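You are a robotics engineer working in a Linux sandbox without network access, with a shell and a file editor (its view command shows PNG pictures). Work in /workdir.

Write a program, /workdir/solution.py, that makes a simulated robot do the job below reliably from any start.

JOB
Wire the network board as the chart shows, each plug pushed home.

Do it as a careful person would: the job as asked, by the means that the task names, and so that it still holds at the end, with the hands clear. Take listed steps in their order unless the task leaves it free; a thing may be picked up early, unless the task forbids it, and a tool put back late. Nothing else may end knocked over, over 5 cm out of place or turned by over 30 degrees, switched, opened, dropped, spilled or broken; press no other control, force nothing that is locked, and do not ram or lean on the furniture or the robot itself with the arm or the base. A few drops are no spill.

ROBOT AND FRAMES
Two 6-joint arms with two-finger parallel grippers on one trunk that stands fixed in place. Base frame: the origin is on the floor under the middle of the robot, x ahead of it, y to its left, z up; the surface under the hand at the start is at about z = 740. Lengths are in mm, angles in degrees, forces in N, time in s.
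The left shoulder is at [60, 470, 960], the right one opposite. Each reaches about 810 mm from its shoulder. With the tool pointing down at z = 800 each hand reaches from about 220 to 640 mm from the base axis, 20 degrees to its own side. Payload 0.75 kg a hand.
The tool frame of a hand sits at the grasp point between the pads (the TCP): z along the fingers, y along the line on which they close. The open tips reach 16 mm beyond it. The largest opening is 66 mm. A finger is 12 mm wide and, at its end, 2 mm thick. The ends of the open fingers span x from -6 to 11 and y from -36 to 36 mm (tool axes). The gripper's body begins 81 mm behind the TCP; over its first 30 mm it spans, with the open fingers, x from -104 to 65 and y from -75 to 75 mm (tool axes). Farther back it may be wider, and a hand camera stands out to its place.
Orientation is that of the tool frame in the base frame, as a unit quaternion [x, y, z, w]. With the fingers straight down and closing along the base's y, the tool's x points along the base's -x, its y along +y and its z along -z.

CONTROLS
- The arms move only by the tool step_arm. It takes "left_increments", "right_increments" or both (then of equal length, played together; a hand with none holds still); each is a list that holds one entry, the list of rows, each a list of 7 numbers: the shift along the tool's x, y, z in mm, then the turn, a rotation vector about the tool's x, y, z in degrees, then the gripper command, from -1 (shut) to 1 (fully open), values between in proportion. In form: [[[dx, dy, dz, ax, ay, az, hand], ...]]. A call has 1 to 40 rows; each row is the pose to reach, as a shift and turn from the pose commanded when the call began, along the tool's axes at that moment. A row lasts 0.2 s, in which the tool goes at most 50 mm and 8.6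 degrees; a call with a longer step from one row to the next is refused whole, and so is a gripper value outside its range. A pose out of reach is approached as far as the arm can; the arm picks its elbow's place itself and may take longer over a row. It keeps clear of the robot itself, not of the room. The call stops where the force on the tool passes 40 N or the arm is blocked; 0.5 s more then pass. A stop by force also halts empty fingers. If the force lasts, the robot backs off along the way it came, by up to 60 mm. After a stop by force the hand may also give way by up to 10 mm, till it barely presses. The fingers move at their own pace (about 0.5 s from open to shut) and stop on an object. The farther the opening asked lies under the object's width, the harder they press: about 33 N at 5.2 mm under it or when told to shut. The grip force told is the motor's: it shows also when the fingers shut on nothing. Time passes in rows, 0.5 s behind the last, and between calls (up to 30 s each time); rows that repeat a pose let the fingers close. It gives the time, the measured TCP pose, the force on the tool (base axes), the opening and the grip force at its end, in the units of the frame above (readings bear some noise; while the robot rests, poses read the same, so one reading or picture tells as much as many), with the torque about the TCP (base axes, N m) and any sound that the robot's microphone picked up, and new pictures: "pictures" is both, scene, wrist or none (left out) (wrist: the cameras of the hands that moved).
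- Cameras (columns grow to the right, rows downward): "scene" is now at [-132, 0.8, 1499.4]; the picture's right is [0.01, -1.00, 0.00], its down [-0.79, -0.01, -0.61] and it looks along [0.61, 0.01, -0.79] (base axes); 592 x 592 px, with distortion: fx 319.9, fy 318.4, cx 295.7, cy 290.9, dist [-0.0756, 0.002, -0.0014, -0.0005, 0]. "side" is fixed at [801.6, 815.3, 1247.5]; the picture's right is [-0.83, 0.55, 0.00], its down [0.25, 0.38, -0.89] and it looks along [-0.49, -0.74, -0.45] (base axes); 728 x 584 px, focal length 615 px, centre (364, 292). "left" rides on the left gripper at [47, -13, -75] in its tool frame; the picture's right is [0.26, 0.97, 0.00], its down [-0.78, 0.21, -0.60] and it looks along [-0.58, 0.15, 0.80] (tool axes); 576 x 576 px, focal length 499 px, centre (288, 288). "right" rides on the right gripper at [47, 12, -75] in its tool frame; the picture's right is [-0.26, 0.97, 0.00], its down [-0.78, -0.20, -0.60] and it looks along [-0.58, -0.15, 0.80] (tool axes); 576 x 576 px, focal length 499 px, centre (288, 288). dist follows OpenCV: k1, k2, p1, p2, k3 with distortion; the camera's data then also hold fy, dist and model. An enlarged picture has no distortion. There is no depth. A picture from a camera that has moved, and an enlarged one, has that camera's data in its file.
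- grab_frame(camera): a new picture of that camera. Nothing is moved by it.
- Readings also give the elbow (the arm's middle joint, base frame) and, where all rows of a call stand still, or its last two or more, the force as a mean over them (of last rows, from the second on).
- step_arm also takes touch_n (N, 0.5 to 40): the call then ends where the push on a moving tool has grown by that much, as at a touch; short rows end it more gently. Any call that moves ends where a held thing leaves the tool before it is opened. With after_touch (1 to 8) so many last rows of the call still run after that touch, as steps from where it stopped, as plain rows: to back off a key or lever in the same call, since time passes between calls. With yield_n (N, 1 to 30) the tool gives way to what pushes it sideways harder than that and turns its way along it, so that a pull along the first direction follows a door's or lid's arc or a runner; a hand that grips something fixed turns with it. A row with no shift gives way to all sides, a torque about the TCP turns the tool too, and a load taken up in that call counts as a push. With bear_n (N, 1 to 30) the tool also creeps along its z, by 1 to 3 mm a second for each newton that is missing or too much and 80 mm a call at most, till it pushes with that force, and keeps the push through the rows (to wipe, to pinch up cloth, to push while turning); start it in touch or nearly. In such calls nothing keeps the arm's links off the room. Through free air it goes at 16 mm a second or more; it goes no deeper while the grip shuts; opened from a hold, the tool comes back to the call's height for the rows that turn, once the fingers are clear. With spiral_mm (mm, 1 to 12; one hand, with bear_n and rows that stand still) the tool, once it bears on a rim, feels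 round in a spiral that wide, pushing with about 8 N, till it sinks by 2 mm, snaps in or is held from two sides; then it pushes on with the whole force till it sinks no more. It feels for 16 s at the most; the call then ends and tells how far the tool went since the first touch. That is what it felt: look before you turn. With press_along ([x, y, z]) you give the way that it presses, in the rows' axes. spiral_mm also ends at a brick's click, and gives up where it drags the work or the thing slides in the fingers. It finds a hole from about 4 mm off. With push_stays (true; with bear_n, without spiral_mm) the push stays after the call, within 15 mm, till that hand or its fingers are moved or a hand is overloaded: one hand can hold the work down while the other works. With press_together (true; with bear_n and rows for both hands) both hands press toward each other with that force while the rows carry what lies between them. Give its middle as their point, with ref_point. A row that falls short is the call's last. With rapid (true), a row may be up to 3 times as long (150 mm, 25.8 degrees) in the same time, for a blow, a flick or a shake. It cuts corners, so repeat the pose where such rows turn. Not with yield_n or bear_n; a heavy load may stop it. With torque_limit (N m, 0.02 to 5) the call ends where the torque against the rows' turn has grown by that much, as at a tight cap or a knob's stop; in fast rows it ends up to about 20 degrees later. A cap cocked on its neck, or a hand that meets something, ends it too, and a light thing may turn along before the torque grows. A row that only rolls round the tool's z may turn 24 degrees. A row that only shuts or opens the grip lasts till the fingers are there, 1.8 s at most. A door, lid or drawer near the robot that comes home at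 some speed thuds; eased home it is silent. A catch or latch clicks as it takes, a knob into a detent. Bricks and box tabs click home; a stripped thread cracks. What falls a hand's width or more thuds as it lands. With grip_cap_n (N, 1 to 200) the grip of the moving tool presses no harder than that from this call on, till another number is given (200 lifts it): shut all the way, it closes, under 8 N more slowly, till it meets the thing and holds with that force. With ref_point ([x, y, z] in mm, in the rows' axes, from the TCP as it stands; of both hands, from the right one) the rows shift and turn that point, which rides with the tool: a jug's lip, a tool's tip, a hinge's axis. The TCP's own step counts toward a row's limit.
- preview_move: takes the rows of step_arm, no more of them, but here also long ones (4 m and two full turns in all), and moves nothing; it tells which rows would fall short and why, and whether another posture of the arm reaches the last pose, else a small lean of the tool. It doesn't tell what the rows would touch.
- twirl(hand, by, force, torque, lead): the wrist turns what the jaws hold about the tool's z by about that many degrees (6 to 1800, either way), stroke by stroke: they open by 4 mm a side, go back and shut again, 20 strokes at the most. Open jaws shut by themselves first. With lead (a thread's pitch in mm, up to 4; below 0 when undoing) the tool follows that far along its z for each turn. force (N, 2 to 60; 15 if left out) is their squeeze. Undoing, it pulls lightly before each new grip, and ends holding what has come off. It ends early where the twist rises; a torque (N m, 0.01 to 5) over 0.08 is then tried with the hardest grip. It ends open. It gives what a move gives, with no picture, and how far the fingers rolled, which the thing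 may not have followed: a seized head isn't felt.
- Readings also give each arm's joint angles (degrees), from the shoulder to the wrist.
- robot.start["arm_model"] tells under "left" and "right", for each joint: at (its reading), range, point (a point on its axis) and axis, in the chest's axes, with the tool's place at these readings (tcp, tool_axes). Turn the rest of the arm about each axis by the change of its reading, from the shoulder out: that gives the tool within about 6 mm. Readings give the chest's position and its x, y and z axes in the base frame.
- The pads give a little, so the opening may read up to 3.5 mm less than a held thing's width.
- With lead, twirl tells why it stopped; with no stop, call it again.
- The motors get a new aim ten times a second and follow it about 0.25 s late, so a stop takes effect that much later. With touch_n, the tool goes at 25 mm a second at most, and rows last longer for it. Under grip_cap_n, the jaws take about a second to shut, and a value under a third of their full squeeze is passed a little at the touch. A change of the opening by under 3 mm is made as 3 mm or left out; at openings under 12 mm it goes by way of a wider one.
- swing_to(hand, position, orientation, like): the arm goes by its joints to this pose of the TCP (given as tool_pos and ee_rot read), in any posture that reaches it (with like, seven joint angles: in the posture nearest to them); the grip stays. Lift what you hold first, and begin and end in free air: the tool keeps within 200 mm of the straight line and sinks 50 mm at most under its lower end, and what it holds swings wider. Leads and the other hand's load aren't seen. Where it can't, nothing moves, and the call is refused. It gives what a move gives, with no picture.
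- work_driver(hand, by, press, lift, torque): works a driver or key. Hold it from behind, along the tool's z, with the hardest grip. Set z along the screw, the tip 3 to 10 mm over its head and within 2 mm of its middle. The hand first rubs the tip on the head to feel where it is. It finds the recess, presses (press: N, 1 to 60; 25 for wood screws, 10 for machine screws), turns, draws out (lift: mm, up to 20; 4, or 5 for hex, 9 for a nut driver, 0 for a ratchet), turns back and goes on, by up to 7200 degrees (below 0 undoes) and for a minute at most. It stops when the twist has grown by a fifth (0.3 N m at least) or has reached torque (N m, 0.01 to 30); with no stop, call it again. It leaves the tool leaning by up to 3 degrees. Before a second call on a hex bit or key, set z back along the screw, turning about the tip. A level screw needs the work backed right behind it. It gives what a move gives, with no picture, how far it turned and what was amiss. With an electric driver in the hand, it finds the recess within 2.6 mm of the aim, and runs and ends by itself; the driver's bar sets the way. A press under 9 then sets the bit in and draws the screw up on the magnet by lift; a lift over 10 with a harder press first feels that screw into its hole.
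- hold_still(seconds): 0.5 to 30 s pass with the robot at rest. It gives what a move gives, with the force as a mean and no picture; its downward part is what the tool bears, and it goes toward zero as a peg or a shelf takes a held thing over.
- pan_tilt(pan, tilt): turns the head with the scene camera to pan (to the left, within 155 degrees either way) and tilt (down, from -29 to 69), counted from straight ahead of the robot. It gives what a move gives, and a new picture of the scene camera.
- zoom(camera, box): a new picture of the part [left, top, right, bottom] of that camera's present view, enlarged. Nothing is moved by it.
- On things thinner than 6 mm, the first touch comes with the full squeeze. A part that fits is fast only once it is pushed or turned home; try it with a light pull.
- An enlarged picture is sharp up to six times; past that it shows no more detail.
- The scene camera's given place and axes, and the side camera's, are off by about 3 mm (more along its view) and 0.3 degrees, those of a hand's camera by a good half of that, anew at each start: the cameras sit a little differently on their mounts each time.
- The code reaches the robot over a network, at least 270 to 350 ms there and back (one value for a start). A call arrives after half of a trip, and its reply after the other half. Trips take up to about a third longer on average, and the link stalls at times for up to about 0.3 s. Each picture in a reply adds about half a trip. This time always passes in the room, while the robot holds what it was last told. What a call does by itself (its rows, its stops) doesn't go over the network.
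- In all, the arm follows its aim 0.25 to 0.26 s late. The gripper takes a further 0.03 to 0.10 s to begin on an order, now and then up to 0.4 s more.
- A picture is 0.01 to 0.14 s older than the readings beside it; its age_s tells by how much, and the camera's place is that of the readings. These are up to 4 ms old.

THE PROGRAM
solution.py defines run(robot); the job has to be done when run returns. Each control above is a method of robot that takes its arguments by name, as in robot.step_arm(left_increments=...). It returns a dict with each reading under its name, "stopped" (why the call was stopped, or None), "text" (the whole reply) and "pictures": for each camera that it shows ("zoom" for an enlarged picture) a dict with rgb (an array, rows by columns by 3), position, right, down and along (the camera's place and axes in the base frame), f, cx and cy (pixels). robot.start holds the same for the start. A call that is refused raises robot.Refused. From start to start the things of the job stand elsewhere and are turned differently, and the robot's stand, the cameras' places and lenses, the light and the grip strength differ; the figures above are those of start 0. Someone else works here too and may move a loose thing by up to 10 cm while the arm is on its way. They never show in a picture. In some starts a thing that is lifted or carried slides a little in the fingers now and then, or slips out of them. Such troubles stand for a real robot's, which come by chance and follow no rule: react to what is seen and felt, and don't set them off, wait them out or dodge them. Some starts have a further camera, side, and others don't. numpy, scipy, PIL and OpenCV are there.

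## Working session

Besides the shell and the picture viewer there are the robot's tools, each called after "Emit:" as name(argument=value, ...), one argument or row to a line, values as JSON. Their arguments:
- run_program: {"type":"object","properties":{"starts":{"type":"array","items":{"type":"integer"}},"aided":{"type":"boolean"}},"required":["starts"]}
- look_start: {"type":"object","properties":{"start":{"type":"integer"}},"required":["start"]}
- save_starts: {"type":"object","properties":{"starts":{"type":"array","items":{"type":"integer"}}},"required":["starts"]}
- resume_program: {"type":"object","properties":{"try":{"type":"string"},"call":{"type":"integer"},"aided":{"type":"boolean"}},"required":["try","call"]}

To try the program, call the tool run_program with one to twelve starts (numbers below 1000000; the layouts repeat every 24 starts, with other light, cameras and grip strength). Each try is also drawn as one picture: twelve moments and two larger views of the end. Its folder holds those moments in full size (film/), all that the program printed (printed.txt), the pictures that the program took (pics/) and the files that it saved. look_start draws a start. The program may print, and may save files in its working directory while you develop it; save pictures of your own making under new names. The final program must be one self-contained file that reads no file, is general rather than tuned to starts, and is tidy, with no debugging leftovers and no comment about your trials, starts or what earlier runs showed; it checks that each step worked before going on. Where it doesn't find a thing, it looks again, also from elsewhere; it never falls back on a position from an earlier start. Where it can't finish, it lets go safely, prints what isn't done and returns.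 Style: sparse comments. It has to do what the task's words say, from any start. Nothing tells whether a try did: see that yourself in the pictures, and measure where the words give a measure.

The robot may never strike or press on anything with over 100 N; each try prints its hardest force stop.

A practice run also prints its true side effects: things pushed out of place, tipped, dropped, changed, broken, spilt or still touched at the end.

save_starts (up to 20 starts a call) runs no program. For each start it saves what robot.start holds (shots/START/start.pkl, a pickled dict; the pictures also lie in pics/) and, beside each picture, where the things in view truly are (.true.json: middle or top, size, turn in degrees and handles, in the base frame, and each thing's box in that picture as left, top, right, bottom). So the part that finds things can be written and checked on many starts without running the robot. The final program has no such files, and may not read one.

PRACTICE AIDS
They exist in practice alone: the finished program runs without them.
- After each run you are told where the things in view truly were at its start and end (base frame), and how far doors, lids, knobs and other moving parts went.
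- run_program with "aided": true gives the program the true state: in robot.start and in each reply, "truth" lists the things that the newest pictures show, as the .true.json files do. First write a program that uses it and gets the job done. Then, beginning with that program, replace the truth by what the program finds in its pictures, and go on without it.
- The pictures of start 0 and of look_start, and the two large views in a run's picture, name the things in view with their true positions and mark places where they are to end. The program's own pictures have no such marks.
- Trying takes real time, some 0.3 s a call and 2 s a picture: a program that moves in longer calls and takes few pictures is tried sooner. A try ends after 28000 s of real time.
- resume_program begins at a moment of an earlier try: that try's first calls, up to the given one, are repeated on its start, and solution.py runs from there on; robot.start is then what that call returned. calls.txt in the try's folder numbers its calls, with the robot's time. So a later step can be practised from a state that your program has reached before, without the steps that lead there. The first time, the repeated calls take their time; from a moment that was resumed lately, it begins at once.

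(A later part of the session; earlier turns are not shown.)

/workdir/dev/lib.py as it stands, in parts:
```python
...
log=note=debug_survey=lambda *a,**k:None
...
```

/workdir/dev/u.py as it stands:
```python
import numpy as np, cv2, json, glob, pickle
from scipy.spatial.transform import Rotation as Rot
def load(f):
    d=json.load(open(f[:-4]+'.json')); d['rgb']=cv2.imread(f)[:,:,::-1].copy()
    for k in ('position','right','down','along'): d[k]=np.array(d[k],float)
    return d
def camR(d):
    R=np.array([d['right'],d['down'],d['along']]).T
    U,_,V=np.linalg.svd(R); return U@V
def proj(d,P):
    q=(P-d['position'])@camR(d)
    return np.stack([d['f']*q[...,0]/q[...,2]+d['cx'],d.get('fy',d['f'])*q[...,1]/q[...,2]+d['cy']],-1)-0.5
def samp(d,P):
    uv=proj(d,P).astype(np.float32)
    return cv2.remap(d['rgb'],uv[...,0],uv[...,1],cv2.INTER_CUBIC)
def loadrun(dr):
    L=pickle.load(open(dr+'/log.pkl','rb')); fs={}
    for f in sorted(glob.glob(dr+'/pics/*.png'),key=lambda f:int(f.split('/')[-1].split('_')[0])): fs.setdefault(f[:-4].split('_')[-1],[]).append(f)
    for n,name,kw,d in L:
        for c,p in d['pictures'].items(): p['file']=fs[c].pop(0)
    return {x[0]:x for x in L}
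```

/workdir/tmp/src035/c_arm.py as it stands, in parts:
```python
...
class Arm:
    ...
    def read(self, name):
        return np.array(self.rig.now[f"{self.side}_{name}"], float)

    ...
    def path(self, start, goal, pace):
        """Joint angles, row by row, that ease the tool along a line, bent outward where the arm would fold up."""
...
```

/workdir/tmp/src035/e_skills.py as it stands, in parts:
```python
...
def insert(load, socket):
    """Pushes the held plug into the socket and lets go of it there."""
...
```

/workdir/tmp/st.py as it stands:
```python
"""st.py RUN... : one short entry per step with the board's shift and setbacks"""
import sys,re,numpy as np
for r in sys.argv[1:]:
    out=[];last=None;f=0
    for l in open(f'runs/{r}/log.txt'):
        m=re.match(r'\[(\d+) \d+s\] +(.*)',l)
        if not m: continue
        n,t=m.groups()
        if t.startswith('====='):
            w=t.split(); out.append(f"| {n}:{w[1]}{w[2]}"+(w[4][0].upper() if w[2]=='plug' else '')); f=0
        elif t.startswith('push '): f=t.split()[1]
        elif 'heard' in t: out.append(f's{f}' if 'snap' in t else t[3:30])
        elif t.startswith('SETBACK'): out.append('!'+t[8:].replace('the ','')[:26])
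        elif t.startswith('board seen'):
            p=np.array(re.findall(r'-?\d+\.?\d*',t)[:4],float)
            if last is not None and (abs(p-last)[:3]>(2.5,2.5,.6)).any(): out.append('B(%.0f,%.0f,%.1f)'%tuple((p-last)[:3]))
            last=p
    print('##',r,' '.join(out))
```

```bash
cd /workdir && grep -n "=====\|SETBACK\| survey " runs/035_start252/log.txt | cut -c1-230 | tail -62; cat dev/res.py; cat dev/rec.py | head -80
```

```text
317:[671 1479s] ===== 7 plug in right 190.0 0 [ 310. -184.   90.] [7, 3, 'right', 30, 0]
348:[723 1595s] survey [1, 2, 4, 5, 7, 9, 10, 11] [] bla c16 #10 441,-495,-30 | bla c19 #7 255,-196,90 | bla c34 234,-136,125 280,-311,-55
349:[723 1595s] ===== 3 tow -5.9 0 [ 255. -184.   90.] ['right', 30, 8, 0, 'left']
359:[776 1682s] survey [1, 2, 4, 5, 7, 9, 10, 11] [] bla c17 #7 263,169,90 | bla c17 #10 440,-495,-30
360:[776 1682s] ===== 3 plug in left -7.5 0 [263. 181.  90.] [3, 7, 'left', 30, 8]
391:[828 1791s] survey [1, 2, 3, 4, 5, 7, 9, 10, 11] [] bla c16 #10 440,-494,-30 | bla c30 239,-21,115
392:[828 1791s] ===== 6 plug in right 212.45 0 [234. -10. 115.] [6, 0, 'right', 30, 8]
426:[882 1901s] survey [1, 2, 3, 4, 5, 6, 7, 9, 10, 11] [] bla c16 #10 441,-494,-30 | bla c23 #6
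427:[882 1901s] ===== 0 look -5 0 None None
430:[895 1949s] survey [1, 2, 3, 4, 5, 6, 7, 9, 10, 11] [] bla c20 #10 441,-494,-30 | bla c27 #6 184,-118,115
431:[895 1949s] ===== 0 pull 0.93 0 [ 179. -107.  115.] ['right', 30, 24, 'left']
439:[897 1960s] SETBACK a pose was out of reach 
442:[904 1970s] survey [1, 2, 3, 4, 5, 6, 7, 9, 10, 11] [] bla c17 #10 441,-494,-30 | bla c25 #6
443:[904 1970s] ===== 0 drag -2 0 None ['left']
450:[950 2050s] survey [1, 2, 3, 4, 5, 6, 7, 9, 10, 11] [] bla c17 #10 441,-495,-30 | bla c66 #6 324,-115,-175
451:[950 2050s] ===== 0 tow -2.75 0 [ 312. -116. -175.] ['right', 30, 0, 0, 'left']
460:[953 2071s] SETBACK the plug does not lie as it was seen 
463:[961 2086s] survey [1, 2, 3, 4, 5, 6, 7, 9, 10, 11] [] bla c17 #10 441,-495,-30 | bla c30 #6
464:[961 2086s] ===== 0 look -5 0 None None
467:[974 2136s] survey [1, 2, 3, 4, 5, 6, 7, 9, 10, 11] [] bla c23 #10 441,-495,-30 | bla c30 #6
468:[974 2136s] ===== 0 look -5 1 None None
471:[986 2179s] survey [1, 2, 3, 4, 5, 6, 7, 9, 10, 11] [] bla c26 #10 441,-496,-30 | bla c66 #6 327,-121,-170
472:[986 2179s] ===== 0 tow -1.76 1 [ 316. -123. -170.] ['right', 30, 0, 0, 'left']
482:[995 2205s] SETBACK the fingers do not hold the plug's body 
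485:[1018 2235s] survey [1, 2, 3, 4, 5, 6, 7, 9, 10, 11] [] bla c17 #10 441,-494,-30 | bla c58 #6 322,-115,-175
486:[1018 2235s] ===== 0 tow -7.46 2 [ 310. -116. -175.] ['right', 30, 0, 0, 'left']
495:[1021 2256s] SETBACK the plug does not lie as it was seen 
498:[1029 2271s] survey [1, 2, 3, 4, 5, 6, 7, 9, 10, 11] [] bla c17 #10 441,-495,-30 | bla c30 #6
499:[1029 2271s] ===== 0 drag -2 1 None ['left']
500:[1029 2271s] SETBACK the cable offers no free place to grip 
503:[1034 2280s] survey [1, 2, 3, 4, 5, 6, 7, 9, 10, 11] [] bla c18 #10 441,-494,-30 | bla c30 #6
504:[1034 2280s] ===== 0 look -5 2 None None
507:[1047 2331s] survey [1, 2, 3, 4, 5, 6, 7, 9, 10, 11] [] bla c26 #10 439,-493,-30 | bla c66 #6 323,-113,-175
508:[1047 2331s] ===== 0 pull -0.75 1 [ 311. -114. -175.] ['right', 20, 0, 'left']
520:[1062 2368s] SETBACK the lead has caught on something 
523:[1091 2405s] survey [1, 2, 3, 4, 5, 6, 7, 9, 10, 11] [] bla c17 #10 441,-495,-30 | bla c30 #6
524:[1091 2405s] ===== 0 drag -2 2 None ['left']
525:[1091 2405s] SETBACK the cable offers no free place to grip 
528:[1096 2414s] survey [1, 2, 3, 4, 5, 6, 7, 9, 10, 11] [] bla c17 #10 441,-495,-30 | bla c30 #6
529:[1096 2414s] ===== 0 drag -2 3 None ['left']
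530:[1096 2414s] SETBACK the cable offers no free place to grip 
533:[1101 2422s] survey [1, 2, 3, 4, 5, 6, 7, 9, 10, 11] [] bla c17 #10 441,-495,-30 | bla c30 #6
534:[1101 2422s] ===== 0 drag -2 4 None ['left']
535:[1101 2422s] SETBACK the cable offers no free place to grip 
538:[1106 2431s] survey [1, 2, 3, 4, 5, 6, 7, 9, 10, 11] [] bla c17 #10 441,-495,-30 | bla c30 #6
539:[1106 2431s] ===== 0 drag -2 5 None ['left']
540:[1106 2431s] SETBACK the cable offers no free place to grip 
543:[1111 2439s] survey [1, 2, 3, 4, 5, 6, 7, 9, 10, 11] [] bla c17 #10 441,-495,-30 | bla c30 #6
544:[1111 2439s] ===== 0 drag -2 6 None ['left']
545:[1111 2439s] SETBACK the cable offers no free place to grip 
548:[1116 2448s] survey [1, 2, 3, 4, 5, 6, 7, 9, 10, 11] [] bla c17 #10 441,-495,-30 | bla c30 #6
549:[1116 2448s] ===== 0 drag -2 7 None ['left']
550:[1116 2448s] SETBACK the cable offers no free place to grip 
553:[1121 2456s] survey [1, 2, 3, 4, 5, 6, 7, 9, 10, 11] [] bla c17 #10 441,-495,-30 | bla c30 #6
554:[1121 2456s] ===== 0 drag -2 8 None ['left']
555:[1121 2456s] SETBACK the cable offers no free place to grip 
558:[1126 2465s] survey [1, 2, 3, 4, 5, 6, 7, 9, 10, 11] [] bla c17 #10 441,-495,-30 | bla c30 #6
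559:[1126 2465s] ===== 0 drag -2 9 None ['left']
560:[1126 2465s] SETBACK the cable offers no free place to grip 
563:[1131 2473s] survey [1, 2, 3, 4, 5, 6, 7, 9, 10, 11] [] bla c17 #10 441,-495,-30 | bla c30 #6
564:[1131 2473s] ===== 0 drag -2 10 None ['left']
565:[1131 2473s] SETBACK the cable offers no free place to grip 


def main(robot):
    d = [d for n, tag, d in pickle.load(open('/workdir/runs/%s/notes.pkl' % RES[0], 'rb')) if tag == 'job' and n == RES[1]][0] if isinstance(RES, tuple) else pickle.loads(RES)
    r = robot.hold_still(seconds=.5); robot.start = {**robot.start, **r, 'pictures': {s: robot.grab_frame(camera=s)['pictures'][s] for s in ('left', 'right')}}
    job = Job(robot); g = job.rig; g.state, g.cover = d['state'], d['cover']
    for a, m, c, gr in zip(g.arms, d['mounts'], d['cmd'], d['grip']): a.mount, a.command, a.grip = m, c, gr
    job.snapped, job.entered, job.place, job.wire, job.ready = d['snapped'], d.get('entered', set(d['snapped'])), d['place'], d['wire'], set(g.arms)
    if 'experiment' in globals(): return experiment(job)
    job.work(); job.let_go(); print(len(job.snapped & set(job.seated)), 'home')


import pickle, time, traceback
np.set_printoptions(suppress=True, linewidth=200, precision=2, legacy='1.25')
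class Rec:
    def __init__(s, robot):
        s.r = robot; s.log = []; s.start = robot.start; s.Refused = robot.Refused; s.n = 0; s.truth = robot.start.get('truth'); s.notes = []
        s.keep('start', {}, robot.start)
    def keep(s, name, kw, r):
        d = {k: v for k, v in r.items() if k != 'pictures'}
        d['pictures'] = {c: {k: v for k, v in p.items() if k != 'rgb'} for c, p in (r.get('pictures') or {}).items()}
        s.log.append((s.n, name, kw, d))
        if r.get('truth'): s.truth = r['truth']
        if 'time_s' in r: s.t = r['time_s']
    def __getattr__(s, name):
        f = getattr(s.r, name)
        def g(**kw):
            s.n += 1
            r = f(**kw)
            s.keep(name, kw, r)
            for l in r['text'].split('\n'):
                if 'time_s' in r and not l.startswith(('time_s', 'left_', 'right_', 'chest', 'head pan', 'left joints allow', 'right joints allow', 'stops so far')): log('  >>', l)
            return r
        return g
def log(*a):
    print(f'[{REC.n} {REC.t:.0f}s]', *[round(float(x), 2) if isinstance(x, (float, np.floating)) else x for x in a], file=LOGF, flush=True)
def ypr(P): return np.r_[P[:3, 3], Rotation.from_matrix(P[:3, :3]).as_euler('ZYX', degrees=True)].round(1)
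def note(tag, **kw):
    REC.notes.append((REC.n, tag, kw))
_main = globals().get('main') or run
def run(robot):
    global REC, LOGF
    REC = Rec(robot); LOGF = open('log.txt', 'w'); t = time.time()
    try: _main(REC)
    except Exception: log(traceback.format_exc()); print(traceback.format_exc()[-600:])
    finally:
        pickle.dump(REC.log, open('log.pkl', 'wb')); pickle.dump(REC.notes, open('notes.pkl', 'wb')); log('real', time.time() - t, 'cpu', time.process_time())
def paint(C, leads, k=.6):
    im = np.ascontiguousarray((C.colours[:, :, ::-1] * 190 * (.6 + .4 * C.seen[..., None])).clip(0, 255).astype(np.uint8)); px = lambda p: np.int32(np.rint((np.asarray(p)[..., :2] - MAP_CORNER)[..., ::-1]))
    for l, c in zip(leads[::-1], [(0, 0, 255), (255, 255, 0), (255, 0, 255)] * 2):
        for q in px(l[0].cable)[::2]: cv2.circle(im, q.tolist(), 2, c, -1)
        for p in l: cv2.arrowedLine(im, px(carry(p.pose, (10, 0, 0))).tolist(), px(carry(p.pose, (35, 0, 0))).tolist(), c, 2, tipLength=.4)
    return cv2.resize(im[50:500, 110:1150][::-1, ::-1], None, fx=k, fy=k, interpolation=cv2.INTER_AREA)
def debug_survey(job):
    cv2.imwrite('sv%04d.jpg' % REC.n, paint(job.chart, job.leads, 1))
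    log('survey', sorted(job.seated), sorted(job.snapped ^ set(job.seated)), ' | '.join('%s c%.0f ' % (l[0].colour[:3], l[0].cost) + ' '.join('%d,%d,%d' % (*p.middle[:2], p.yaw) if p.socket is None else '#%d' % p.socket for p in l) for l in job.leads))
    r = job.rig; note('job', state=r.state.copy(), cover=r.cover.copy(), mounts=[a.mount for a in r.arms], cmd=[a.command for a in r.arms], grip=[a.grip for a in r.arms], snapped=set(job.snapped), entered=set(job.entered), place=job.place, wire=job.wire)
```

```bash
cd /workdir && cat src/e_skills.py
```

```text
# ---------------------------------------------------------------- handling plugs

WIGGLE = np.r_[np.sin(np.arange(1, 17) * np.pi / 4), 0, 0]


def park(arm):
    rest = shift(320, 450 * arm.outward, 1000) @ aim(0, 0)
    try:
        lift(arm, TABLE_Z + 125)
        if norm(untwist(inverse(rest) @ arm.pose)) > 30:
            arm.travel(rest)
    except Snag:
        shed(arm)
        raise
    arm.left_at = None


def shed(arm):
    """Goes back to where the hand let go and tips it up, so that a lead that has caught on its camera slides off."""
    ahead, (x, y, _) = foremost(arm.rig) - 30, (arm.left_at @ arm.mount)[:3, 3]
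    camera = np.array([max(x, ahead), y, TABLE_Z + 130])
    for pitch, yaw in product((110, 95, 80, 60), (0, 20, -20, 40, -40)):
        tool = shift(*camera) @ aim(heading(camera - arm.shoulder) + yaw, pitch) @ shift(*-arm.mount[:3, 3])
        if can_reach(arm, tool, shift(z=80) @ tool) and clearance(tool, PICK_OPENING, arm.rig) > 25:
            log('shed', pitch, yaw, ypr(tool), arm.posture(tool))  #D
            arm.travel(tool)
            return arm.rise(80)


def feel_way(arm, tool, force=5):
    """Goes to the pose, or till something resists the hand; tells whether it did."""
    try:
        arm.glide(tool, pace=3, touch_n=force)
    except Setback:
        return True
    return False


def settle(arm, tool, within, tries=3):
    for _ in range(tries):
        arm.glide(tool, pace=5)
        if norm(arm.pose[:3, 3] - tool[:3, 3]) < within or arm.read("force")[2] > 6:
            break


def locate(views, shape, guess, reach, spread, rolls=(0,), yaws=(0,), tilts=(0,)):
    """Fits a plug to hand pictures, starting within reach (pixels) of the guess in the last of them."""
    view, middle = views[-1], shift(-shape.body / 2)
    field, fits = gradients(view, 2), []
    for roll, tilt in product(rolls, tilts):
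        def place(x):
            return guess @ middle @ twist(x) @ turn(y=tilt) @ turn(x=roll) @ inverse(middle)

        starts = []
        for yaw in yaws:
            in_camera = inverse(view.pose) @ place([0, 0, 0, 0, 0, yaw])
            score, moved = slide(view, field, shape.edges(view, in_camera), in_camera, reach)
            move = np.r_[moved / view.focal * (in_camera @ middle)[2, 3], 0] @ view.pose[:3, :3].T @ guess[:3, :3]
            starts.append((score, [*move, 0, 0, yaw]))
        fits.append(Fit(views, shape.edges, place, spread, max(starts)[1], (8, 6, 4, 3, 3), noise=2.5))
    best = max(fits, key=Fit.merit)
    note('locate', cams=[v.pose for v in views], plug=best.pose, guess=guess, net=shape is NETWORK)  #D
    log('  locate', [round(f.support(), 2) for f in fits], [round(best.support(k), 2) for k in range(3)], len(best.hit), ypr(inverse(guess) @ best.pose))  #D
    return best


class Load:
    """A plug in an arm's fingers; `held` is its pose in the tool frame."""

    def __init__(self, arm, shape, pose):
        self.arm, self.shape, self.held = arm, shape, inverse(arm.pose) @ pose
        arm.load = self

    @property
    def pose(self):
        return self.arm.pose @ self.held

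    @property
    def pitch(self):
        return np.degrees(np.arctan2(self.held[2, 0], -self.held[0, 0]))

    @property
    def upright(self):
        """Whether the fingers hold it across the side that lies level in the socket."""
        return self.shape is POWER or 12.9 < self.arm.read("opening") < 14.8

    @property
    def rolls(self):
        """The turns about its own axis that agree with the fingers' opening."""
        if self.shape is POWER or self.arm.read("opening") < 14.8:
            return [90 if self.upright else 0]
        sides = self.shape.width, self.shape.height
        off_corner = np.degrees(np.arccos(min(1, (self.arm.read("opening") + PAD_GIVE) / norm(sides))))
        return [0, 90] + [way * (heading(sides) + off) for way in (1, -1) for off in (off_corner, -off_corner)]

    def tool(self, pose):
        return pose @ inverse(self.held)

    def offset(self, socket):
        return (inverse(socket) @ self.pose)[:3, 3]

    def feel(self):
        widest = self.shape.width if self.shape is POWER else norm((self.shape.width, self.shape.height))
        if not self.shape.width - 1.4 < self.arm.read("opening") + PAD_GIVE < widest + 1:
            raise Setback("the fingers do not hold the plug's body")

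    def square(self):
        """Closing fingers centre the plug between them and turn it parallel to their pads."""
        middle = shift(-self.shape.body / 2)
        x, _, z = (self.held @ middle)[:3, 3]
        self.held = shift(x, 0, z) @ inverse(aim(0, self.pitch)) @ inverse(middle)

    def check(self, view):
        """Measures how the plug sits, allowing for a slip, and masks it in the view; tells whether it shows."""
        self.feel()
        loose = 0.3 if len(self.rolls) == 1 else 8
        fit = locate([view], self.shape, self.pose, 6, [1, 0.3, 1, loose, 1, 0.3], self.rolls)
        slipped = locate([view], self.shape, self.pose, 30, [4, 0.3, 4, loose, 10, 0.3], self.rolls,
                         tilts=[0] if fit.support() > 0.5 else (-20, 0, 20))
        if slipped.support() > fit.support() + 0.1:
            fit = slipped
        if fit.support() > 0.35:
            self.held = inverse(self.arm.pose) @ unroll(fit.pose, self.pose)[0]
        for _, outline in self.shape.hulls(view, inverse(view.pose) @ fit.pose):
            view.hide(outline)
        return fit.support() > 0.35


def unroll(pose, like):
    """A plug's pose turned about its axis to lie like another, and the roll that this takes away."""
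    roll = heading((inverse(like) @ pose)[1:3, 1])
    return pose @ turn(x=-roll), roll


def sight_plug(view, shape, guess, rolls):
    """Finds a plug near the guess; a twisted cable may hold it tilted."""
    fit = locate([view], shape, guess, 60, [10, 10, 4, 10, 4, 12], rolls, (-12, 0, 12))
    if fit.support() < 0.7:
        wide = max((locate([view], shape, guess @ turn(z=yaw), 80, [12, 12, 5, 10, 8, 12], rolls,
                           yaws=(-9, 0, 9), tilts=(-12, 0, 15, 30)) for yaw in (-27, 0, 27)), key=Fit.merit)
        log('wide', fit.support(), wide.support(), ypr(fit.pose), ypr(wide.pose))  #D
        if wide.support() > fit.support() + 0.12:
            return wide
    return fit


def grasp(arm, shape, pose, pitch, lean, opening=PICK_OPENING, behind=0, depth=None):
    """Finds the plug with the hand's camera and shuts the fingers on its body, or so far behind; gives its pose."""
    def over(back, up, ease=0):
        up += 0 if depth else abs(lean) / 12
        return level(pose, shape) @ turn(x=lean) @ shift(-back, 0, up) @ hold(shape, pitch - ease, depth=depth)

    rolls = range(0, 180, 30) if shape is NETWORK else [0]
    arm.set_grip(PICK_OPENING + 8)
    approach = [over(20, up) for up in (100, 70) if can_reach(arm, over(20, up))]
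    views = [arm.travel(*approach[:1], over(20, 40), look=True, rest=1)]
    fit = sight_plug(views[0], shape, pose, rolls)
    if fit.support() < 0.4:
        raise Missing("the plug is not where it was seen")
    pose, _ = unroll(fit.pose, level(fit.pose, shape))
    if clearance(over(behind, 2), opening, arm.rig) < 0 and not depth:
        raise Setback("there is no room for the hand at the plug")
    arm.set_grip(PICK_OPENING)
    views.append(arm.glide(over(2, 15), look=True, rest=1))
    fit = locate(views, shape, pose, 12, [3, 3, 4, 10, 6, 4], rolls, tilts=(-8, 0, 8))
    backward = locate(views, shape, fit.pose @ shift(-shape.body) @ turn(z=180), 6, [3, 3, 4, 10, 5, 4])
    if fit.support() < max(0.42, backward.support() - 0.07):
        raise Missing("the plug does not lie as it was seen")
    pose, tilt = fit.pose, -np.degrees(np.arcsin(fit.pose[2, 0]))
    if abs(tilt) > 6 and not behind and can_reach(arm, over(0, 0, tilt)):
        if clearance(over(0, 0, tilt), opening, arm.rig) > 2:
            pitch -= tilt
            arm.glide(over(0, 15))
    if opening < PICK_OPENING:
        arm.set_grip(opening)
        settle(arm, over(behind, 12), 0.7)
    settle(arm, over(behind, -2 * (behind > 0)), 1.0)
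    arm.jaws(0, rest=4)
    arm.taken_at = None if depth else arm.pose
    log('shut', arm.read('opening'), ypr(inverse(over(behind, 0)) @ arm.pose), ypr(pose))  #D
    return pose


def take_hold(arm, shape, pose):
    load = Load(arm, shape, pose)
    load.square()
    load.feel()
    return load


def pick(arm, shape, *grip):
    load = take_hold(arm, shape, grasp(arm, shape, *grip))
    load.check(arm.draw(load.tool(load.pose @ shift(z=50)), look=True, rest=1))
    return load


def lift(arm, height):
    if arm.pose[2, 3] < height - 10:
        arm.rise(height - arm.pose[2, 3])


def foremost(rig):
    """How far ahead the hands can turn a lead about without meeting the board."""
    return np.clip(rig.board[0, 3] - 75, 345, 430)


def hoist(arm, spots):
    """Takes what the hand holds to the first of these spots that is within reach, as far as the lead comes freely."""
    lift(arm, TABLE_Z + 90)
    tools = [rigid(arm.pose[:3, :3], spot) for spot in spots]
    with suppress(Snag):
        arm.travel(*[tool for tool in tools if can_reach(arm, tool)][:1])


def put_down(arm, tool):
    """Carries what the hand holds to this pose and lets go of it."""
    lift(arm, TABLE_Z + 90)
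    arm.travel(shift(z=75) @ tool, shift(z=14) @ tool)
    settle(arm, shift(z=2) @ tool, 2.0, 2)
    arm.jaws(PICK_OPENING)
    arm.rise(60)


def take_cable(arm, colour, pose, grip):
    """Finds the cable with the hand's camera, near this pose on the table, and lifts it."""
    arm.set_grip(56)
    view = arm.travel(shift(z=100) @ pose @ grip, shift(z=40) @ pose @ grip, look=True, rest=1)
    layer, strip = Chart([view]).layers[colour], patch(range(-12, 13, 2), (-2, 0, 2))
    found, aside = max((on_map(layer, carry(pose @ shift(y=y) @ turn(z=yaw), strip)).mean() - abs(y) / 100, y)
                       for y in range(-24, 25) for yaw in (-24, -12, 0, 12, 24))
    log('cable seen', found, aside)  #D
    if found < 0.15:
        raise Setback("the cable is not where it was seen")
    tool = pose @ shift(y=aside) @ grip
    arm.set_grip(PICK_OPENING)
    arm.glide(shift(z=15) @ tool)
    feel_way(arm, shift(z=-12) @ tool)
    arm.jaws(0, rest=4)
    arm.taken_at = arm.pose
    lift_cable(arm)


def lift_cable(arm):
    arm.draw(arm.pose @ shift(z=-45))
    log('cable', arm.read('opening'))  #D
    if not arm.holding:
        raise Setback("the fingers missed the cable")


def regrip(load, pitch, way, ahead):
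    """The other hand takes a network plug by its nose, turns it upright and hands it back."""
    arm, helper, shape = load.arm, load.arm.other, load.shape
    meeting = shift(ahead, 40 * arm.outward, 880) @ turn(z=-110 * arm.outward)
    by_nose = shift(18) @ aim(180, 90) @ shift(-3)
    lift(arm, TABLE_Z + 100)
    load.check(arm.travel(load.tool(meeting), look=True, rest=1))
    pose, loose = load.pose, 1 if len(load.rolls) == 1 else 10
    helper.set_grip(PICK_OPENING + 8)
    views = [helper.travel(pose @ shift(90, 0, 30) @ by_nose, pose @ shift(35) @ by_nose, look=True, rest=1)]
    pose, _ = unroll(locate(views, shape, pose, 50, [5, 5, 5, loose, 2, 1.5], load.rolls).pose, pose)
    helper.set_grip(PICK_OPENING)
    views.append(helper.glide(pose @ shift(12) @ by_nose, look=True, rest=1))
    fit = locate(views, shape, pose, 12, [3, 3, 3, loose, 1, 1], load.rolls)
    if fit.support() < 0.35:
        raise Setback("the other hand does not see the plug")
    pose, rolled = unroll(fit.pose, pose)
    roll = 90 * (way if abs(rolled) < 15 else np.sign(rolled)) - rolled
    by_nose = turn(x=(rolled + 45) % 90 - 45) @ by_nose
    log('rolled', rolled, roll, load.rolls)  #D
    if loose > 1:
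        helper.glide(pose @ shift(14) @ by_nose)
    settle(helper, pose @ by_nose, 1.0)
    between = pose @ inverse(load.pose)
    helper.jaws(0, rest=4)
    log('nose', helper.read('opening'), ypr(inverse(pose @ by_nose) @ helper.pose), arm.joints, helper.joints)  #D
    if np.abs(helper.read("opening") + PAD_GIVE - 2 * shape.solids[NOSE][:, 1:].max(0)).min() > 0.9:
        raise Setback("the other hand missed the plug's nose")
    in_helper = inverse(helper.pose) @ between @ load.pose
    arm.jaws(PICK_OPENING + 8)
    steps = np.linspace(0, 1, 13)[1:]
    path = [helper.joints]
    for share in (1 - np.cos(np.pi * steps)) / 2:
        path.append(helper.solve(pose @ turn(x=roll * share) @ inverse(in_helper), path[-1]))
    helper.follow(path[1:])
    pose = inverse(between) @ helper.pose @ in_helper @ turn(x=-roll)
    by_body = shift(-1.5) @ hold(shape, pitch, depth=10)
    for _ in range(2):
        arm.set_grip(PICK_OPENING + 8)
        views = [arm.glide(pose @ shift(-4, 0, 16) @ by_body, look=True, rest=1)]
        pose = locate(views, shape, pose, 30, [3, 3, 3, 2 + loose / 2, 3, 3], [90]).pose @ turn(x=-90)
        views.append(arm.glide(pose @ by_body, look=True, rest=1))
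        pose = locate(views, shape, pose, 8, [2, 2, 2, 2, 2, 2], [90]).pose @ turn(x=-90)
        settle(arm, pose @ by_body, 1.2, 2)
        arm.jaws(0, rest=4)
        log('regrip', arm.read('opening'), ypr(inverse(pose @ by_body) @ arm.pose), helper.joints)  #D
        if arm.read("opening") > 10:
            break
    helper.jaws(PICK_OPENING)
    load = take_hold(arm, shape, pose)
    helper.glide(shift(y=70 * helper.outward) @ helper.pose, pace=20, afresh=True)
    park(helper)
    return load


class Press:
    """Presses by commanding each soft joint beyond where it stands, as far as its share of the force asks."""

    def __init__(self, arm, point):
        self.arm, self.joints = arm, arm.joints
        _, axes, points = arm.chain(self.joints)
        self.levers = np.cross(axes, point - points) / 1000

    def command(self, force, joints=None):
        joints = self.joints if joints is None else joints
        return self.arm.chain(joints - self.arm.offsets + np.clip(GIVE * (self.levers @ force), -7, 7))[0]


def brace(arm, socket, pusher):
    """Sets the shut fingertips on a box, ready to hold the board against the pushing hand."""
    tool = brace_pose(arm, socket, pusher)
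    if tool is None:
        raise Setback("there is no place to hold the board")
    arm.set_grip(0)
    arm.travel(shift(z=70) @ tool, shift(z=10) @ tool)
    if not feel_way(arm, shift(z=-25) @ tool):
        raise Setback("the box to lean on is not felt")
    log('brace', (arm.pose - tool)[:3, 3], carry(inverse(arm.rig.board), tool[:3, 3]), arm.joints)  #D
    return Press(arm, (arm.pose @ FINGERTIP)[:3, 3])


def line_up(load, socket):
    """Brings the plug's nose into the socket's mouth; gives the socket's pose as this hand sees it.
    The hand only ever advances, since each reversal of a joint costs accuracy."""
    arm, rig = load.arm, load.arm.rig
    target = push_pose(arm, rig.board, socket)
    for again in (False, True, True):
        if again:
            arm.glide(load.tool(load.pose @ shift(-14)), pace=4)
        shown = 0
        for gap, rise, reach in ((30, 20, 24), (11, 0, 24), (5, 0, 0)):
            tool = load.tool(target @ shift(-load.shape.nose - gap, 0, rise))
            view = arm.glide(tool, afresh=gap > 20, look=True, rest=1)
            if not load.check(view) and gap < 20:
                raise Setback("the plug is not seen in the fingers")
            if clearance(load.tool(target), load.shape.height, rig, plugs=False) < 0:
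                raise Setback("the plug has slipped too far in the fingers")
            before = inverse(target) @ load.pose  #D
            fit = rig.sight_board(arm, view, reach)
            target = push_pose(arm, fit.pose if max(fit.support(), fit.support(socket)) > 0.35 else rig.board, socket)
            log('board', fit.support(), fit.support(socket), (fit.part == socket).sum(), ypr(before), ypr(inverse(target) @ load.pose))  #D
            note('ins', cam=arm.pose @ arm.mount, plug=load.pose @ turn(x=90), board=fit.pose, net=load.shape is NETWORK)  #D
            shown += gap < 20 and fit.support(socket) > 0.4
        if not shown:
            raise Setback("the socket is not seen")
        for _ in range(4):
            arm.glide(load.tool(target @ shift(load.offset(target)[0] + 3)))
            log('creep', load.offset(target), arm.read('force'))  #D
        if norm(load.offset(target)[1:]) < 2.3:
            break
    return target


def push_home(load, target, holder):
    """Pushes harder and harder, against the other hand's pull, and wiggles the plug till it snaps in.
    Tells whether the plug has entered the socket."""
    arm, rig, axis, snaps = load.arm, load.arm.rig, target[:3, 0], load.arm.rig.snaps
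    pusher, trim, entered = Press(arm, target[:3, 3]), np.zeros(3), False

    def press(rows):
        nose, commands = target @ shift(load.offset(target)[0] + 5), {arm: [], holder.arm: []}
        for push, sway in rows:
            tool = load.tool(nose @ turn(*np.multiply((4, 0, 2), sway * (push > 10))) @ shift(-5))
            force = axis * push + (trim + (0, 0, 3.5 * sway)) * min(1, push / 10)
            commands[arm].append(pusher.command(force, arm.solve(tool, pusher.joints)))
            commands[holder.arm].append(holder.command((0, 0, -26) - axis * 0.5 * push))
        rig.play(commands)

    try:
        holder.arm.send([holder.command((0, 0, -force)) for force in (6, 12, 18, 24)])
        for push in (4, 8, 12, 14, 16, 18, 20, 22, 24, 26, 28, 31, 34, 37):
            press([(push, sway) for sway in WIGGLE[8 * (push < 10):]])
            (depth, *aside), felt = load.offset(target), arm.read("force")
            log('push', push, ypr(inverse(target) @ load.pose), felt.round(), trim.round(), (holder.arm.pose - holder.arm.chain(holder.joints)[0])[:3, 3].round(1), holder.arm.read('force').round())  #D
            if push <= 18:
                sunk = depth + load.shape.nose
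                entered = sunk > 2 and norm(aside) < max(2.4, sunk / 2)
                trim = np.clip(trim + 0.3 * (felt - axis * (felt @ axis)), -3, 3)
            if rig.snaps > snaps or depth > 11 or (push >= 18 and not entered):
                break
        press([(push * share, 0) for share in (1, 1, 0.75, 0.5, 0.25, 0)])
        holder.arm.send([holder.command((0, 0, -force)) for force in (16, 8, 0)])
    except Setback as stop:
        print(f"the push was cut short: {stop}")
    rig.cover[12:, 12:] += np.diag([9, 9, 0.5])
    return entered or rig.snaps > snaps


def insert(load, socket):
    """Pushes the held plug into the socket and lets go of it there."""
    arm, helper, rig = load.arm, load.arm.other, load.arm.rig
    lift(arm, TABLE_Z + 90)
    for reach in (24, 60):
        target = push_pose(arm, rig.board, socket)
        view = arm.travel(load.tool(target @ shift(-70, 0, 45)), look=True, rest=1)
        load.check(view)
        rig.sight_board(arm, view, reach)
        holder = brace(helper, socket, load.tool(target))
        target = line_up(load, socket)
        if push_home(load, target, holder) or feel_way(arm, shift(*-35 * target[:3, 0]) @ arm.pose, 9):
            return leave_socket(arm)
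        helper.rise(30)
    raise Setback("the plug does not enter the socket")


def push_again(arm, shape, socket, pitch):
    """Takes hold of a plug that sticks in its socket and pushes it on."""
    target = push_pose(arm, arm.rig.board, socket)
    holder = brace(arm.other, socket, target @ hold(shape, pitch))
    _, lean = unroll(target, arm.rig.board)
    load = take_hold(arm, shape, grasp(arm, shape, target @ shift(-4), pitch, lean, depth=8))
    push_home(load, rigid(target[:3, :3], load.pose[:3, 3]) @ shift(3), holder)
    leave_socket(arm)


def leave_socket(arm):
    arm.jaws(PICK_OPENING)
    arm.glide(shift(-15, 0, 40) @ arm.pose, afresh=True)
    arm.other.rise(30)
```

```bash
cd /workdir && grep -h -B3 -A6 "out of reach" runs/03[45]_*/log.txt | cut -c1-260 | head -120
```

```text
[699 1550s]   locate [0.32, 0.32, 0.36, 0.42, 0.35, 0.41, 0.45, 0.52, 0.36, 0.42, 0.4, 0.39, 0.33, 0.4, 0.39, 0.42, 0.37, 0.39, 0.49, 0.47, 0.39, 0.33, 0.42, 0.42] [0.76, 0.32, 0.65] 113 [ -3.5   1.6  -1.8  -9.8  14.9 120.1]
[699 1550s]   locate [0.24, 0.29, 0.27, 0.32, 0.24, 0.29, 0.34, 0.43, 0.24, 0.25, 0.29, 0.47, 0.27, 0.3, 0.27, 0.41, 0.29, 0.23, 0.35, 0.37, 0.27, 0.26, 0.27, 0.36] [0.2, 0.46, 0.56] 90 [-9.9 14.  -9.  -7.4 35.4 27.5]
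[699 1550s] wide 0.42 0.76 [400.7  45.1 748.3 128.5   0.4  28.1] [402.1  46.2 749.4 116.8   0.6 114.2]
[700 1553s]   >> left hand out of reach, approached as far as the arm can: row 4 (row 4: joint 6 at its end (1 is at the shoulder); short by 6.0 mm and 6.0 degrees)
[700 1553s] SETBACK a pose was out of reach
[708 1570s] board seen [479.97  27.9    2.53] 0.91 [480.25  32.42   2.65]
[708 1570s] proud (29.350607, 4)
[708 1570s] survey [4, 5, 10, 11] [] blu c1 409,386,90 446,387,95 | yel c10 #4 417,34,140 | bla c-5 314,-150,90 356,-154,95 | bla c13 #10 439,-489,-59 | bla c14 265,-170,85
[708 1570s] ===== 9 plug in right -0.56 1 [408.  42. 140.] [9, 4, 'right', 20, -16]
[709 1589s]   locate [0.46, 0.51, 0.42, 0.42, 0.49, 0.47] [0.59, 0.39, 0.67] 104 [-14.  -13.3  -2.9 -12.3   1.7 117.3]
[709 1589s]   locate [0.56, 0.43, 0.52, 0.72, 0.51, 0.56, 0.46, 0.52, 0.53, 0.49, 0.42, 0.75, 0.49, 0.45, 0.58, 0.88, 0.53, 0.5, 0.54, 0.73, 0.57, 0.53, 0.49, 0.58] [0.4, 0.64, 0.52] 99 [  0.9  -2.8  -0.6   8.9 -10.3 150.8]
--
[256 593s] wide 0.46 0.88 [222.1  77.2 747.4 108.4   0.4  54.4] [222.3  76.  746.6 114.4  13.3 145.4]
[257 598s]   locate [0.29, 0.38, 0.41, 0.34, 0.35, 0.38, 0.35, 0.37, 0.56, 0.28, 0.36, 0.37, 0.33, 0.36, 0.3, 0.56, 0.63, 0.53] [0.61, 0.65, 0.54] 175 [ -2.3  -1.    0.6  -0.3  -0.2 145.7]
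[257 598s]   locate [0.47] [0.35, 0.62, 0.0] 221 [ 1.7 -0.6 -0.6 -1.2  0.3 -0.5]
[259 601s]   >> right hand out of reach, approached as far as the arm can: row 1 (row 1: the arm would meet the robot's body; short by 5.0 mm and 1.0 degrees)
[259 601s] SETBACK a pose was out of reach
[266 612s] board seen [525.27  16.65  -0.58] 0.85 [529.14  27.48  -0.08]
[266 612s] proud (33.68728, 4)
[266 612s] survey [4, 10] [] blu c-4 411,405,100 451,414,100 | yel c-1 #4 239,67,119 | gre c-10 254,259,115 294,277,115 | bla c-9 273,-129,100 311,-124,85 | bla c10 #10 430,-486,-75 | bla c10 388,-137,70 351,-121,70
[266 612s] ===== 9 plug in right -7.59 1 [233.  77. 120.] [9, 4, 'right', 30, 0]
[267 637s]   locate [0.34, 0.41, 0.46, 0.3, 0.39, 0.4] [0.38, 0.53, 0.32] 104 [ 0.8  7.5 -0.1 -1.2  0.2 60.4]
[267 637s]   locate [0.41, 0.37, 0.43, 0.42, 0.29, 0.27, 0.33, 0.28, 0.32, 0.35, 0.36, 0.47, 0.27, 0.33, 0.4, 0.43, 0.36, 0.3, 0.33, 0.43, 0.3, 0.36, 0.43, 0.33] [0.38, 0.47, 0.54] 92 [-17.6  17.5  -7.6   1.6  31.6  62.1]
--
[267 637s] wide 0.46 0.88 [223.   73.8 747.4 118.8   0.2  60.4] [222.7  75.7 746.6 114.3  13.4 145.2]
[268 641s]   locate [0.34, 0.41, 0.41, 0.33, 0.31, 0.34, 0.38, 0.46, 0.55, 0.29, 0.35, 0.41, 0.35, 0.35, 0.42, 0.88, 0.89, 0.6] [0.96, 0.95, 0.56] 182 [ -2.8  -0.4   1.3   0.    0.5 145.9]
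[268 641s]   locate [0.6] [0.37, 0.88, 0.0] 233 [ 1.3 -0.4 -0.4 -1.   0.2 -0.8]
[271 646s]   >> right hand out of reach, approached as far as the arm can: row 1 (row 1: the arm would meet the robot's body; short by 4.0 mm and 0.0 degrees)
[271 646s] SETBACK a pose was out of reach
[278 656s] board seen [525.27  16.66  -0.58] 0.85 [529.14  27.48  -0.08]
[278 656s] proud (33.844624, 4)
[278 656s] survey [4, 10] [] blu c-4 411,405,100 451,414,100 | yel c-1 #4 239,67,119 | gre c-10 254,259,115 294,277,115 | bla c-9 273,-129,100 311,-124,85 | bla c10 #10 430,-486,-75 | bla c6 388,-137,70 351,-121,70
[278 656s] ===== 9 pull -2.0 0 [233.  77. 120.] ['right', 30, 0, 'right']
[278 656s] rest at [404. -45. 747.  70.   0.   0.]
[279 683s]   locate [0.28, 0.39, 0.4, 0.35, 0.32, 0.39] [0.38, 0.47, 0.21] 104 [ 1.2  7.4 -0.3 -1.4 -0.1 59.9]
--
[896 1958s]   locate [0.54, 0.63, 0.57, 0.26] [0.29, 0.64, 0.74] 71 [12.9 -0.8  3.9  1.  -1.7 -0.5]
[896 1958s]   locate [0.29, 0.28, 0.28, 0.25] [0.27, 0.35, 0.16] 87 [  5.8   0.    3.7 -12.7 -13.7   1.7]
[896 1958s] wide 0.62 0.6 [175.8 -96.1 749.6 115.2   0.2   0.4] [ 173.8 -116.3  750.6   82.1   -8.7    1.3]
[897 1960s]   >> right hand out of reach, approached as far as the arm can: row 6 (row 6: the arm would meet the robot's body; short by 6.0 mm and 0.0 degrees)
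[897 1960s] SETBACK a pose was out of reach 
[904 1970s] board seen [453.69 -42.06  -5.35] 0.78 [453.16 -38.55  -4.57]
[904 1970s] proud (32.513725, 4)
[904 1970s] survey [1, 2, 3, 4, 5, 6, 7, 9, 10, 11] [] bla c17 #10 441,-494,-30 | bla c25 #6
[904 1970s] ===== 0 drag -2 0 None ['left']
[904 1970s] draw to [ 341.1 -310.5  750.   138.4    0.     0. ] 105 360
[905 1984s] cable seen 0.36 -3
--
[108 298s]   locate [0.84, 0.36, 0.31, 0.68, 0.45, 0.47] [0.4, 1.0, 0.65] 94 [ 2.8  0.3 -2.6  0.1 -0.2  0.8]
[109 301s]   locate [0.8, 0.8, 0.78, 0.38, 0.42, 0.34, 0.34, 0.24, 0.19, 0.5, 0.54, 0.51, 0.33, 0.41, 0.36, 0.29, 0.38, 0.32] [0.86, 0.81, 0.7] 218 [ 1.6  0.2 -0.8 -0.5 -3.6  1.3]
[109 301s]   locate [0.6] [0.4, 0.9, 0.0] 258 [ 0.1  0.4  1.1  1.7 -3.  -1.2]
[110 304s]   >> left hand out of reach, approached as far as the arm can: row 4 (row 4: the arm would meet the robot's body; short by 4.0 mm and 0.0 degrees)
[110 304s] SETBACK a pose was out of reach 
[117 316s] board seen [521.23  24.77  -0.58] 0.93 [518.57  27.58  -0.29]
[117 316s] proud (12.867931, 10)
[117 316s] survey [10] [] blu c-7 444,427,59 479,410,65 | yel c1 336,382,80 374,378,85 | gre c3 254,370,100 294,377,100 | bla c-8 246,-125,100 283,-115,105 | bla c-6 360,-147,90 321,-146,85 | bla c17 #10 440,-494,-45
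[117 316s] ===== 5 plug in left -7.53 1 [252. 382. 100.] [5, 11, 'left', 30, 0]
[118 341s]   locate [0.87, 0.33, 0.3, 0.59, 0.35, 0.33] [0.59, 1.0, 0.65] 104 [ 2.8  0.3 -2.4  0.2 -0.5  1.9]
[119 343s]   locate [0.91, 0.92, 0.8, 0.46, 0.5, 0.3, 0.31, 0.32, 0.27, 0.51, 0.47, 0.57, 0.37, 0.42, 0.28, 0.4, 0.34, 0.41] [1.0, 0.95, 0.76] 227 [ 0.7 -0.1 -0.3 -0.7 -2.3  0.6]
[119 343s]   locate [0.55] [0.3, 0.87, 0.0] 269 [ 0.3  0.3  0.9  1.3 -2.5 -1.2]
[120 346s]   >> left hand out of reach, approached as far as the arm can: row 4 (row 4: the arm would meet the robot's body; short by 4.0 mm and 0.0 degrees)
[120 346s] SETBACK a pose was out of reach 
[127 358s] board seen [521.23  24.79  -0.58] 0.93 [518.57  27.58  -0.29]
[127 358s] proud (11.896158, 10)
[127 358s] survey [10] [] blu c-7 444,427,59 479,410,65 | yel c0 336,382,80 374,378,85 | gre c3 254,370,100 294,377,100 | bla c-10 360,-147,90 321,-146,85 | bla c-3 246,-125,100 283,-115,105 | bla c17 #10 440,-494,-45
[127 358s] ===== 5 pull -2.0 0 [252. 382. 100.] ['left', 30, 0, 'left']
[127 358s] rest at [392. 165. 747.  70.   0.   0.]
[128 383s]   locate [0.87, 0.29, 0.21, 0.33, 0.32, 0.29] [0.56, 0.98, 0.75] 102 [ 2.8  0.3 -2.5 -0.  -0.4  0.8]
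```

```bash
cd /workdir && cat runs/029_*/log.txt runs/03[45]_*/log.txt | grep SETBACK | sed 's/.*SETBACK//' | sort | uniq -c | sort -rn; python tmp/st.py $(cd runs; ls -d 035_*) | cut -c1-200
```

```text
     20  the lead has caught on something
     11  the cable offers no free place to grip 
     10  the plug does not lie as it was seen
      6  the lead has caught on something 
      6  the fingers missed the cable
      6  the fingers do not hold the plug's body
      3  a pose was out of reach 
      3  a pose was out of reach
      2  the plug is not where it was seen
      2  the plug does not lie as it was seen 
      2  the other hand missed the plug's nose
      2  the fingers missed the cable 
      1  the socket is not seen 
      1  the socket is not seen
      1  the fingers do not hold the plug's body 
      1  stopped in row 5 (right hand): the held thing left the tool; the commanded pose is now the measured one 
      1  stopped in row 5 (right hand): the held thing left the tool; the commanded pose is now the measured one
## 035_start240 | 17:10tow | 55:10plugR s12 | 104:5plugL s12 | 201:11tow B(-0,-3,0.0) | 248:4pull | 289:4plugL s14 | 349:11plugR s18 B(0,3,-0.1) | 449:9tow | 492:9plugR s12 B(-1,-4,-0.1) | 584:2plugL 
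## 035_start241 | 17:10tow | 59:10plugR s12 | 109:5plugL s12 | 205:4plugL s12 | 298:9tow | 345:9plugR s14 | 440:11plugR s12 | 530:2plugL s12 | 637:1plugL s14 | 728:7plugR s12 | 788:3pull | 843:3plugL 
## 035_start243 | 17:10tow | 54:10plugR s12 | 105:4plugL s12 | 197:5plugL s14 | 298:11tow | 345:11plugR !socket is not seen  | 408:11pull !stopped in row 5 (right ha | 421:11drag !cable offers no free
## 035_start244 | 17:10tow | 55:10plugR s12 | 102:5plugL s12 | 202:11tow | 248:11plugR s14 | 306:4plugL s12 | 403:9tow | 451:9plugR s12 | 541:2plugL s12 | 632:1plugL s12 | 727:7plugR s14 | 783:3tow | 
## 035_start247 | 17:10tow | 55:10plugR s14 | 103:5tow | 154:5tow | 205:5plugR s14 | 268:11drag !lead has caught on somethi B(-7,10,-0.8) | 317:11drag !lead has caught on somethi B(-12,5,0.6) | 364:11
## 035_start250 | 17:10tow | 57:10plugR s14 | 108:5plugL s14 | 207:11tow | 254:11plugR s16 | 313:4plugL s12 | 410:9tow | 455:9tow | 498:9pull | 550:9plugR s12 B(-1,-3,-0.0) | 640:2plugL s8 B(1,3,0.0) 
## 035_start251 | 17:10tow | 55:10plugR s12 | 103:5plugL s12 | 199:11tow | 248:11plugR s14 | 306:4plugL s12 | 410:9tow | 458:9plugR s14 | 516:2plugL s12 | 608:1pull | 644:1plugL s12 | 734:3tow | 779:3
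## 035_start252 | 17:10tow | 57:10plugR s12 | 106:5look | 119:5plugL s14 | 226:4plugL s8 | 320:9tow | 366:9plugR s14 | 425:11tow | 465:11plugR s14 | 523:2plugL s12 | 617:1plugL s14 | 671:7plugR s12 | 
## 035_start255 | 17:10tow | 59:10plugR s12 | 107:4plugL s12 | 204:5plugL s12 | 306:11tow | 353:9tow | 399:9plugR s8 | 487:11plugR s12 | 573:2plugL s12 | 678:1plugL s14 | 770:7plugR s14 | 824:3tow | 8
## 035_start257 | 17:10tow | 57:10plugR s14 | 108:5plugL s12 | 207:4plugL s14 | 303:9tow | 350:11tow | 395:11plugR s12 | 450:9plugR s12 | 504:2plugL s12 | 600:1plugL s14 | 698:7plugR s12 | 754:3tow | 
## 035_start258 | 17:10tow | 57:10plugR s12 | 107:5plugL !a pose was out of reach  | 117:5plugL !a pose was out of reach  | 127:5pull | 182:5look | 195:5drag | 228:5tow | 268:5plugL s12 | 357:11tow | 
## 035_start262 | 17:10tow | 55:10plugR s12 | 109:5plugL s12 | 207:4plugL s12 | 306:11tow | 353:9plugR s8 | 416:11plugR s12 | 477:2plugL s12 | 576:1plugL s14 | 678:7plugR s8 | 736:3tow | 788:3plugL s1
```

```bash
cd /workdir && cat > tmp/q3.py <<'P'
import sys,glob; sys.path.insert(0,'dev')
from lib import *
import os
for R in sorted(glob.glob('runs/0[23]*_start*')):
    if not os.path.exists(R+'/log.pkl'): continue
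    if 'robot\'s body' not in open(R+'/log.txt').read(): continue
    for n,name,kw,d in pickle.load(open(R+'/log.pkl','rb')):
        if "robot's body" in d.get('text',''):
            l=[l for l in d['text'].split('\n') if "robot's body" in l][0]; s=l.split()[0]
            if s not in('left','right'): print(R,n,l); continue
            print(R[5:],n,s,d[s+'_tool_pos'],d[s+'_joint angles'],d[s+'_elbow'],l[-32:], Rotation.from_quat(d[s+'_ee_rot']).as_matrix()[:,2].round(2))
P
python tmp/q3.py | cut -c1-240
```

```text
020_start49 814 right [337.5, 118.1, 770.6] [63.1, 55.9, 0.0, 61.4, 9.9, 32.5, -13.4] [187.1, -218.8, 1079.0] short by 5.0 mm and 0.0 degrees) [ 0.15  0.49 -0.86]
023_start56 670 left [293.8, -6.6, 862.2] [57.3, 41.6, 0.0, 120.3, -18.6, -73.4, -90.9] [192.1, 265.0, 1145.1] hort by 18.0 mm and 0.0 degrees) [ 0.26 -0.97  0.01]
024_start114 530 left [190.0, 127.6, 775.0] [54.0, 42.4, 0.0, 94.8, 29.4, 78.0, -151.6] [205.1, 270.8, 1141.0] short by 4.0 mm and 1.0 degrees) [-0.67  0.11 -0.73]
024_start114 531 left [189.8, 127.6, 799.9] [54.0, 39.0, 0.0, 95.3, 29.3, 80.5, -150.4] [198.0, 280.0, 1155.0] short by 4.0 mm and 0.0 degrees) [-0.68  0.11 -0.73]
024_start117 280 right [202.9, -139.6, 775.1] [46.9, 36.4, 0.0, 108.2, 42.1, 65.0, -120.1] [213.9, -305.1, 1165.9] short by 3.0 mm and 0.0 degrees) [-0.65  0.19 -0.73]
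025_start141 276 right [203.6, -140.0, 777.3] [44.7, 37.6, 0.0, 108.7, 46.5, 67.2, -123.9] [224.0, -308.0, 1162.0] short by 3.0 mm and 0.0 degrees) [-0.69  0.26 -0.67]
034_start230 259 right [230.3, 56.3, 759.9] [64.5, 45.9, 0.0, 83.2, 36.2, 38.2, -76.2] [171.2, -238.2, 1125.9] short by 5.0 mm and 1.0 degrees) [-0.2   0.42 -0.88]
034_start230 271 right [230.3, 52.7, 758.4] [64.3, 46.0, 0.0, 83.4, 35.9, 38.8, -76.6] [172.0, -237.9, 1126.1] short by 4.0 mm and 0.0 degrees) [-0.21  0.41 -0.89]
035_start252 897 right [202.8, -116.0, 784.0] [49.2, 32.0, 0.0, 112.2, 48.1, 55.8, -94.9] [197.1, -311.1, 1182.8] short by 6.0 mm and 0.0 degrees) [-0.54  0.31 -0.78]
035_start258 110 left [238.7, 364.2, 764.0] [42.5, 22.5, 0.0, 134.1, -16.0, 50.7, 166.0] [185.0, 355.1, 1214.1] short by 4.0 mm and 0.0 degrees) [-0.17  0.45 -0.88]
035_start258 120 left [238.0, 365.0, 764.3] [42.2, 22.3, 0.0, 134.3, -15.8, 50.6, 165.8] [185.1, 356.0, 1214.9] short by 4.0 mm and 0.0 degrees) [-0.18  0.45 -0.88]
```

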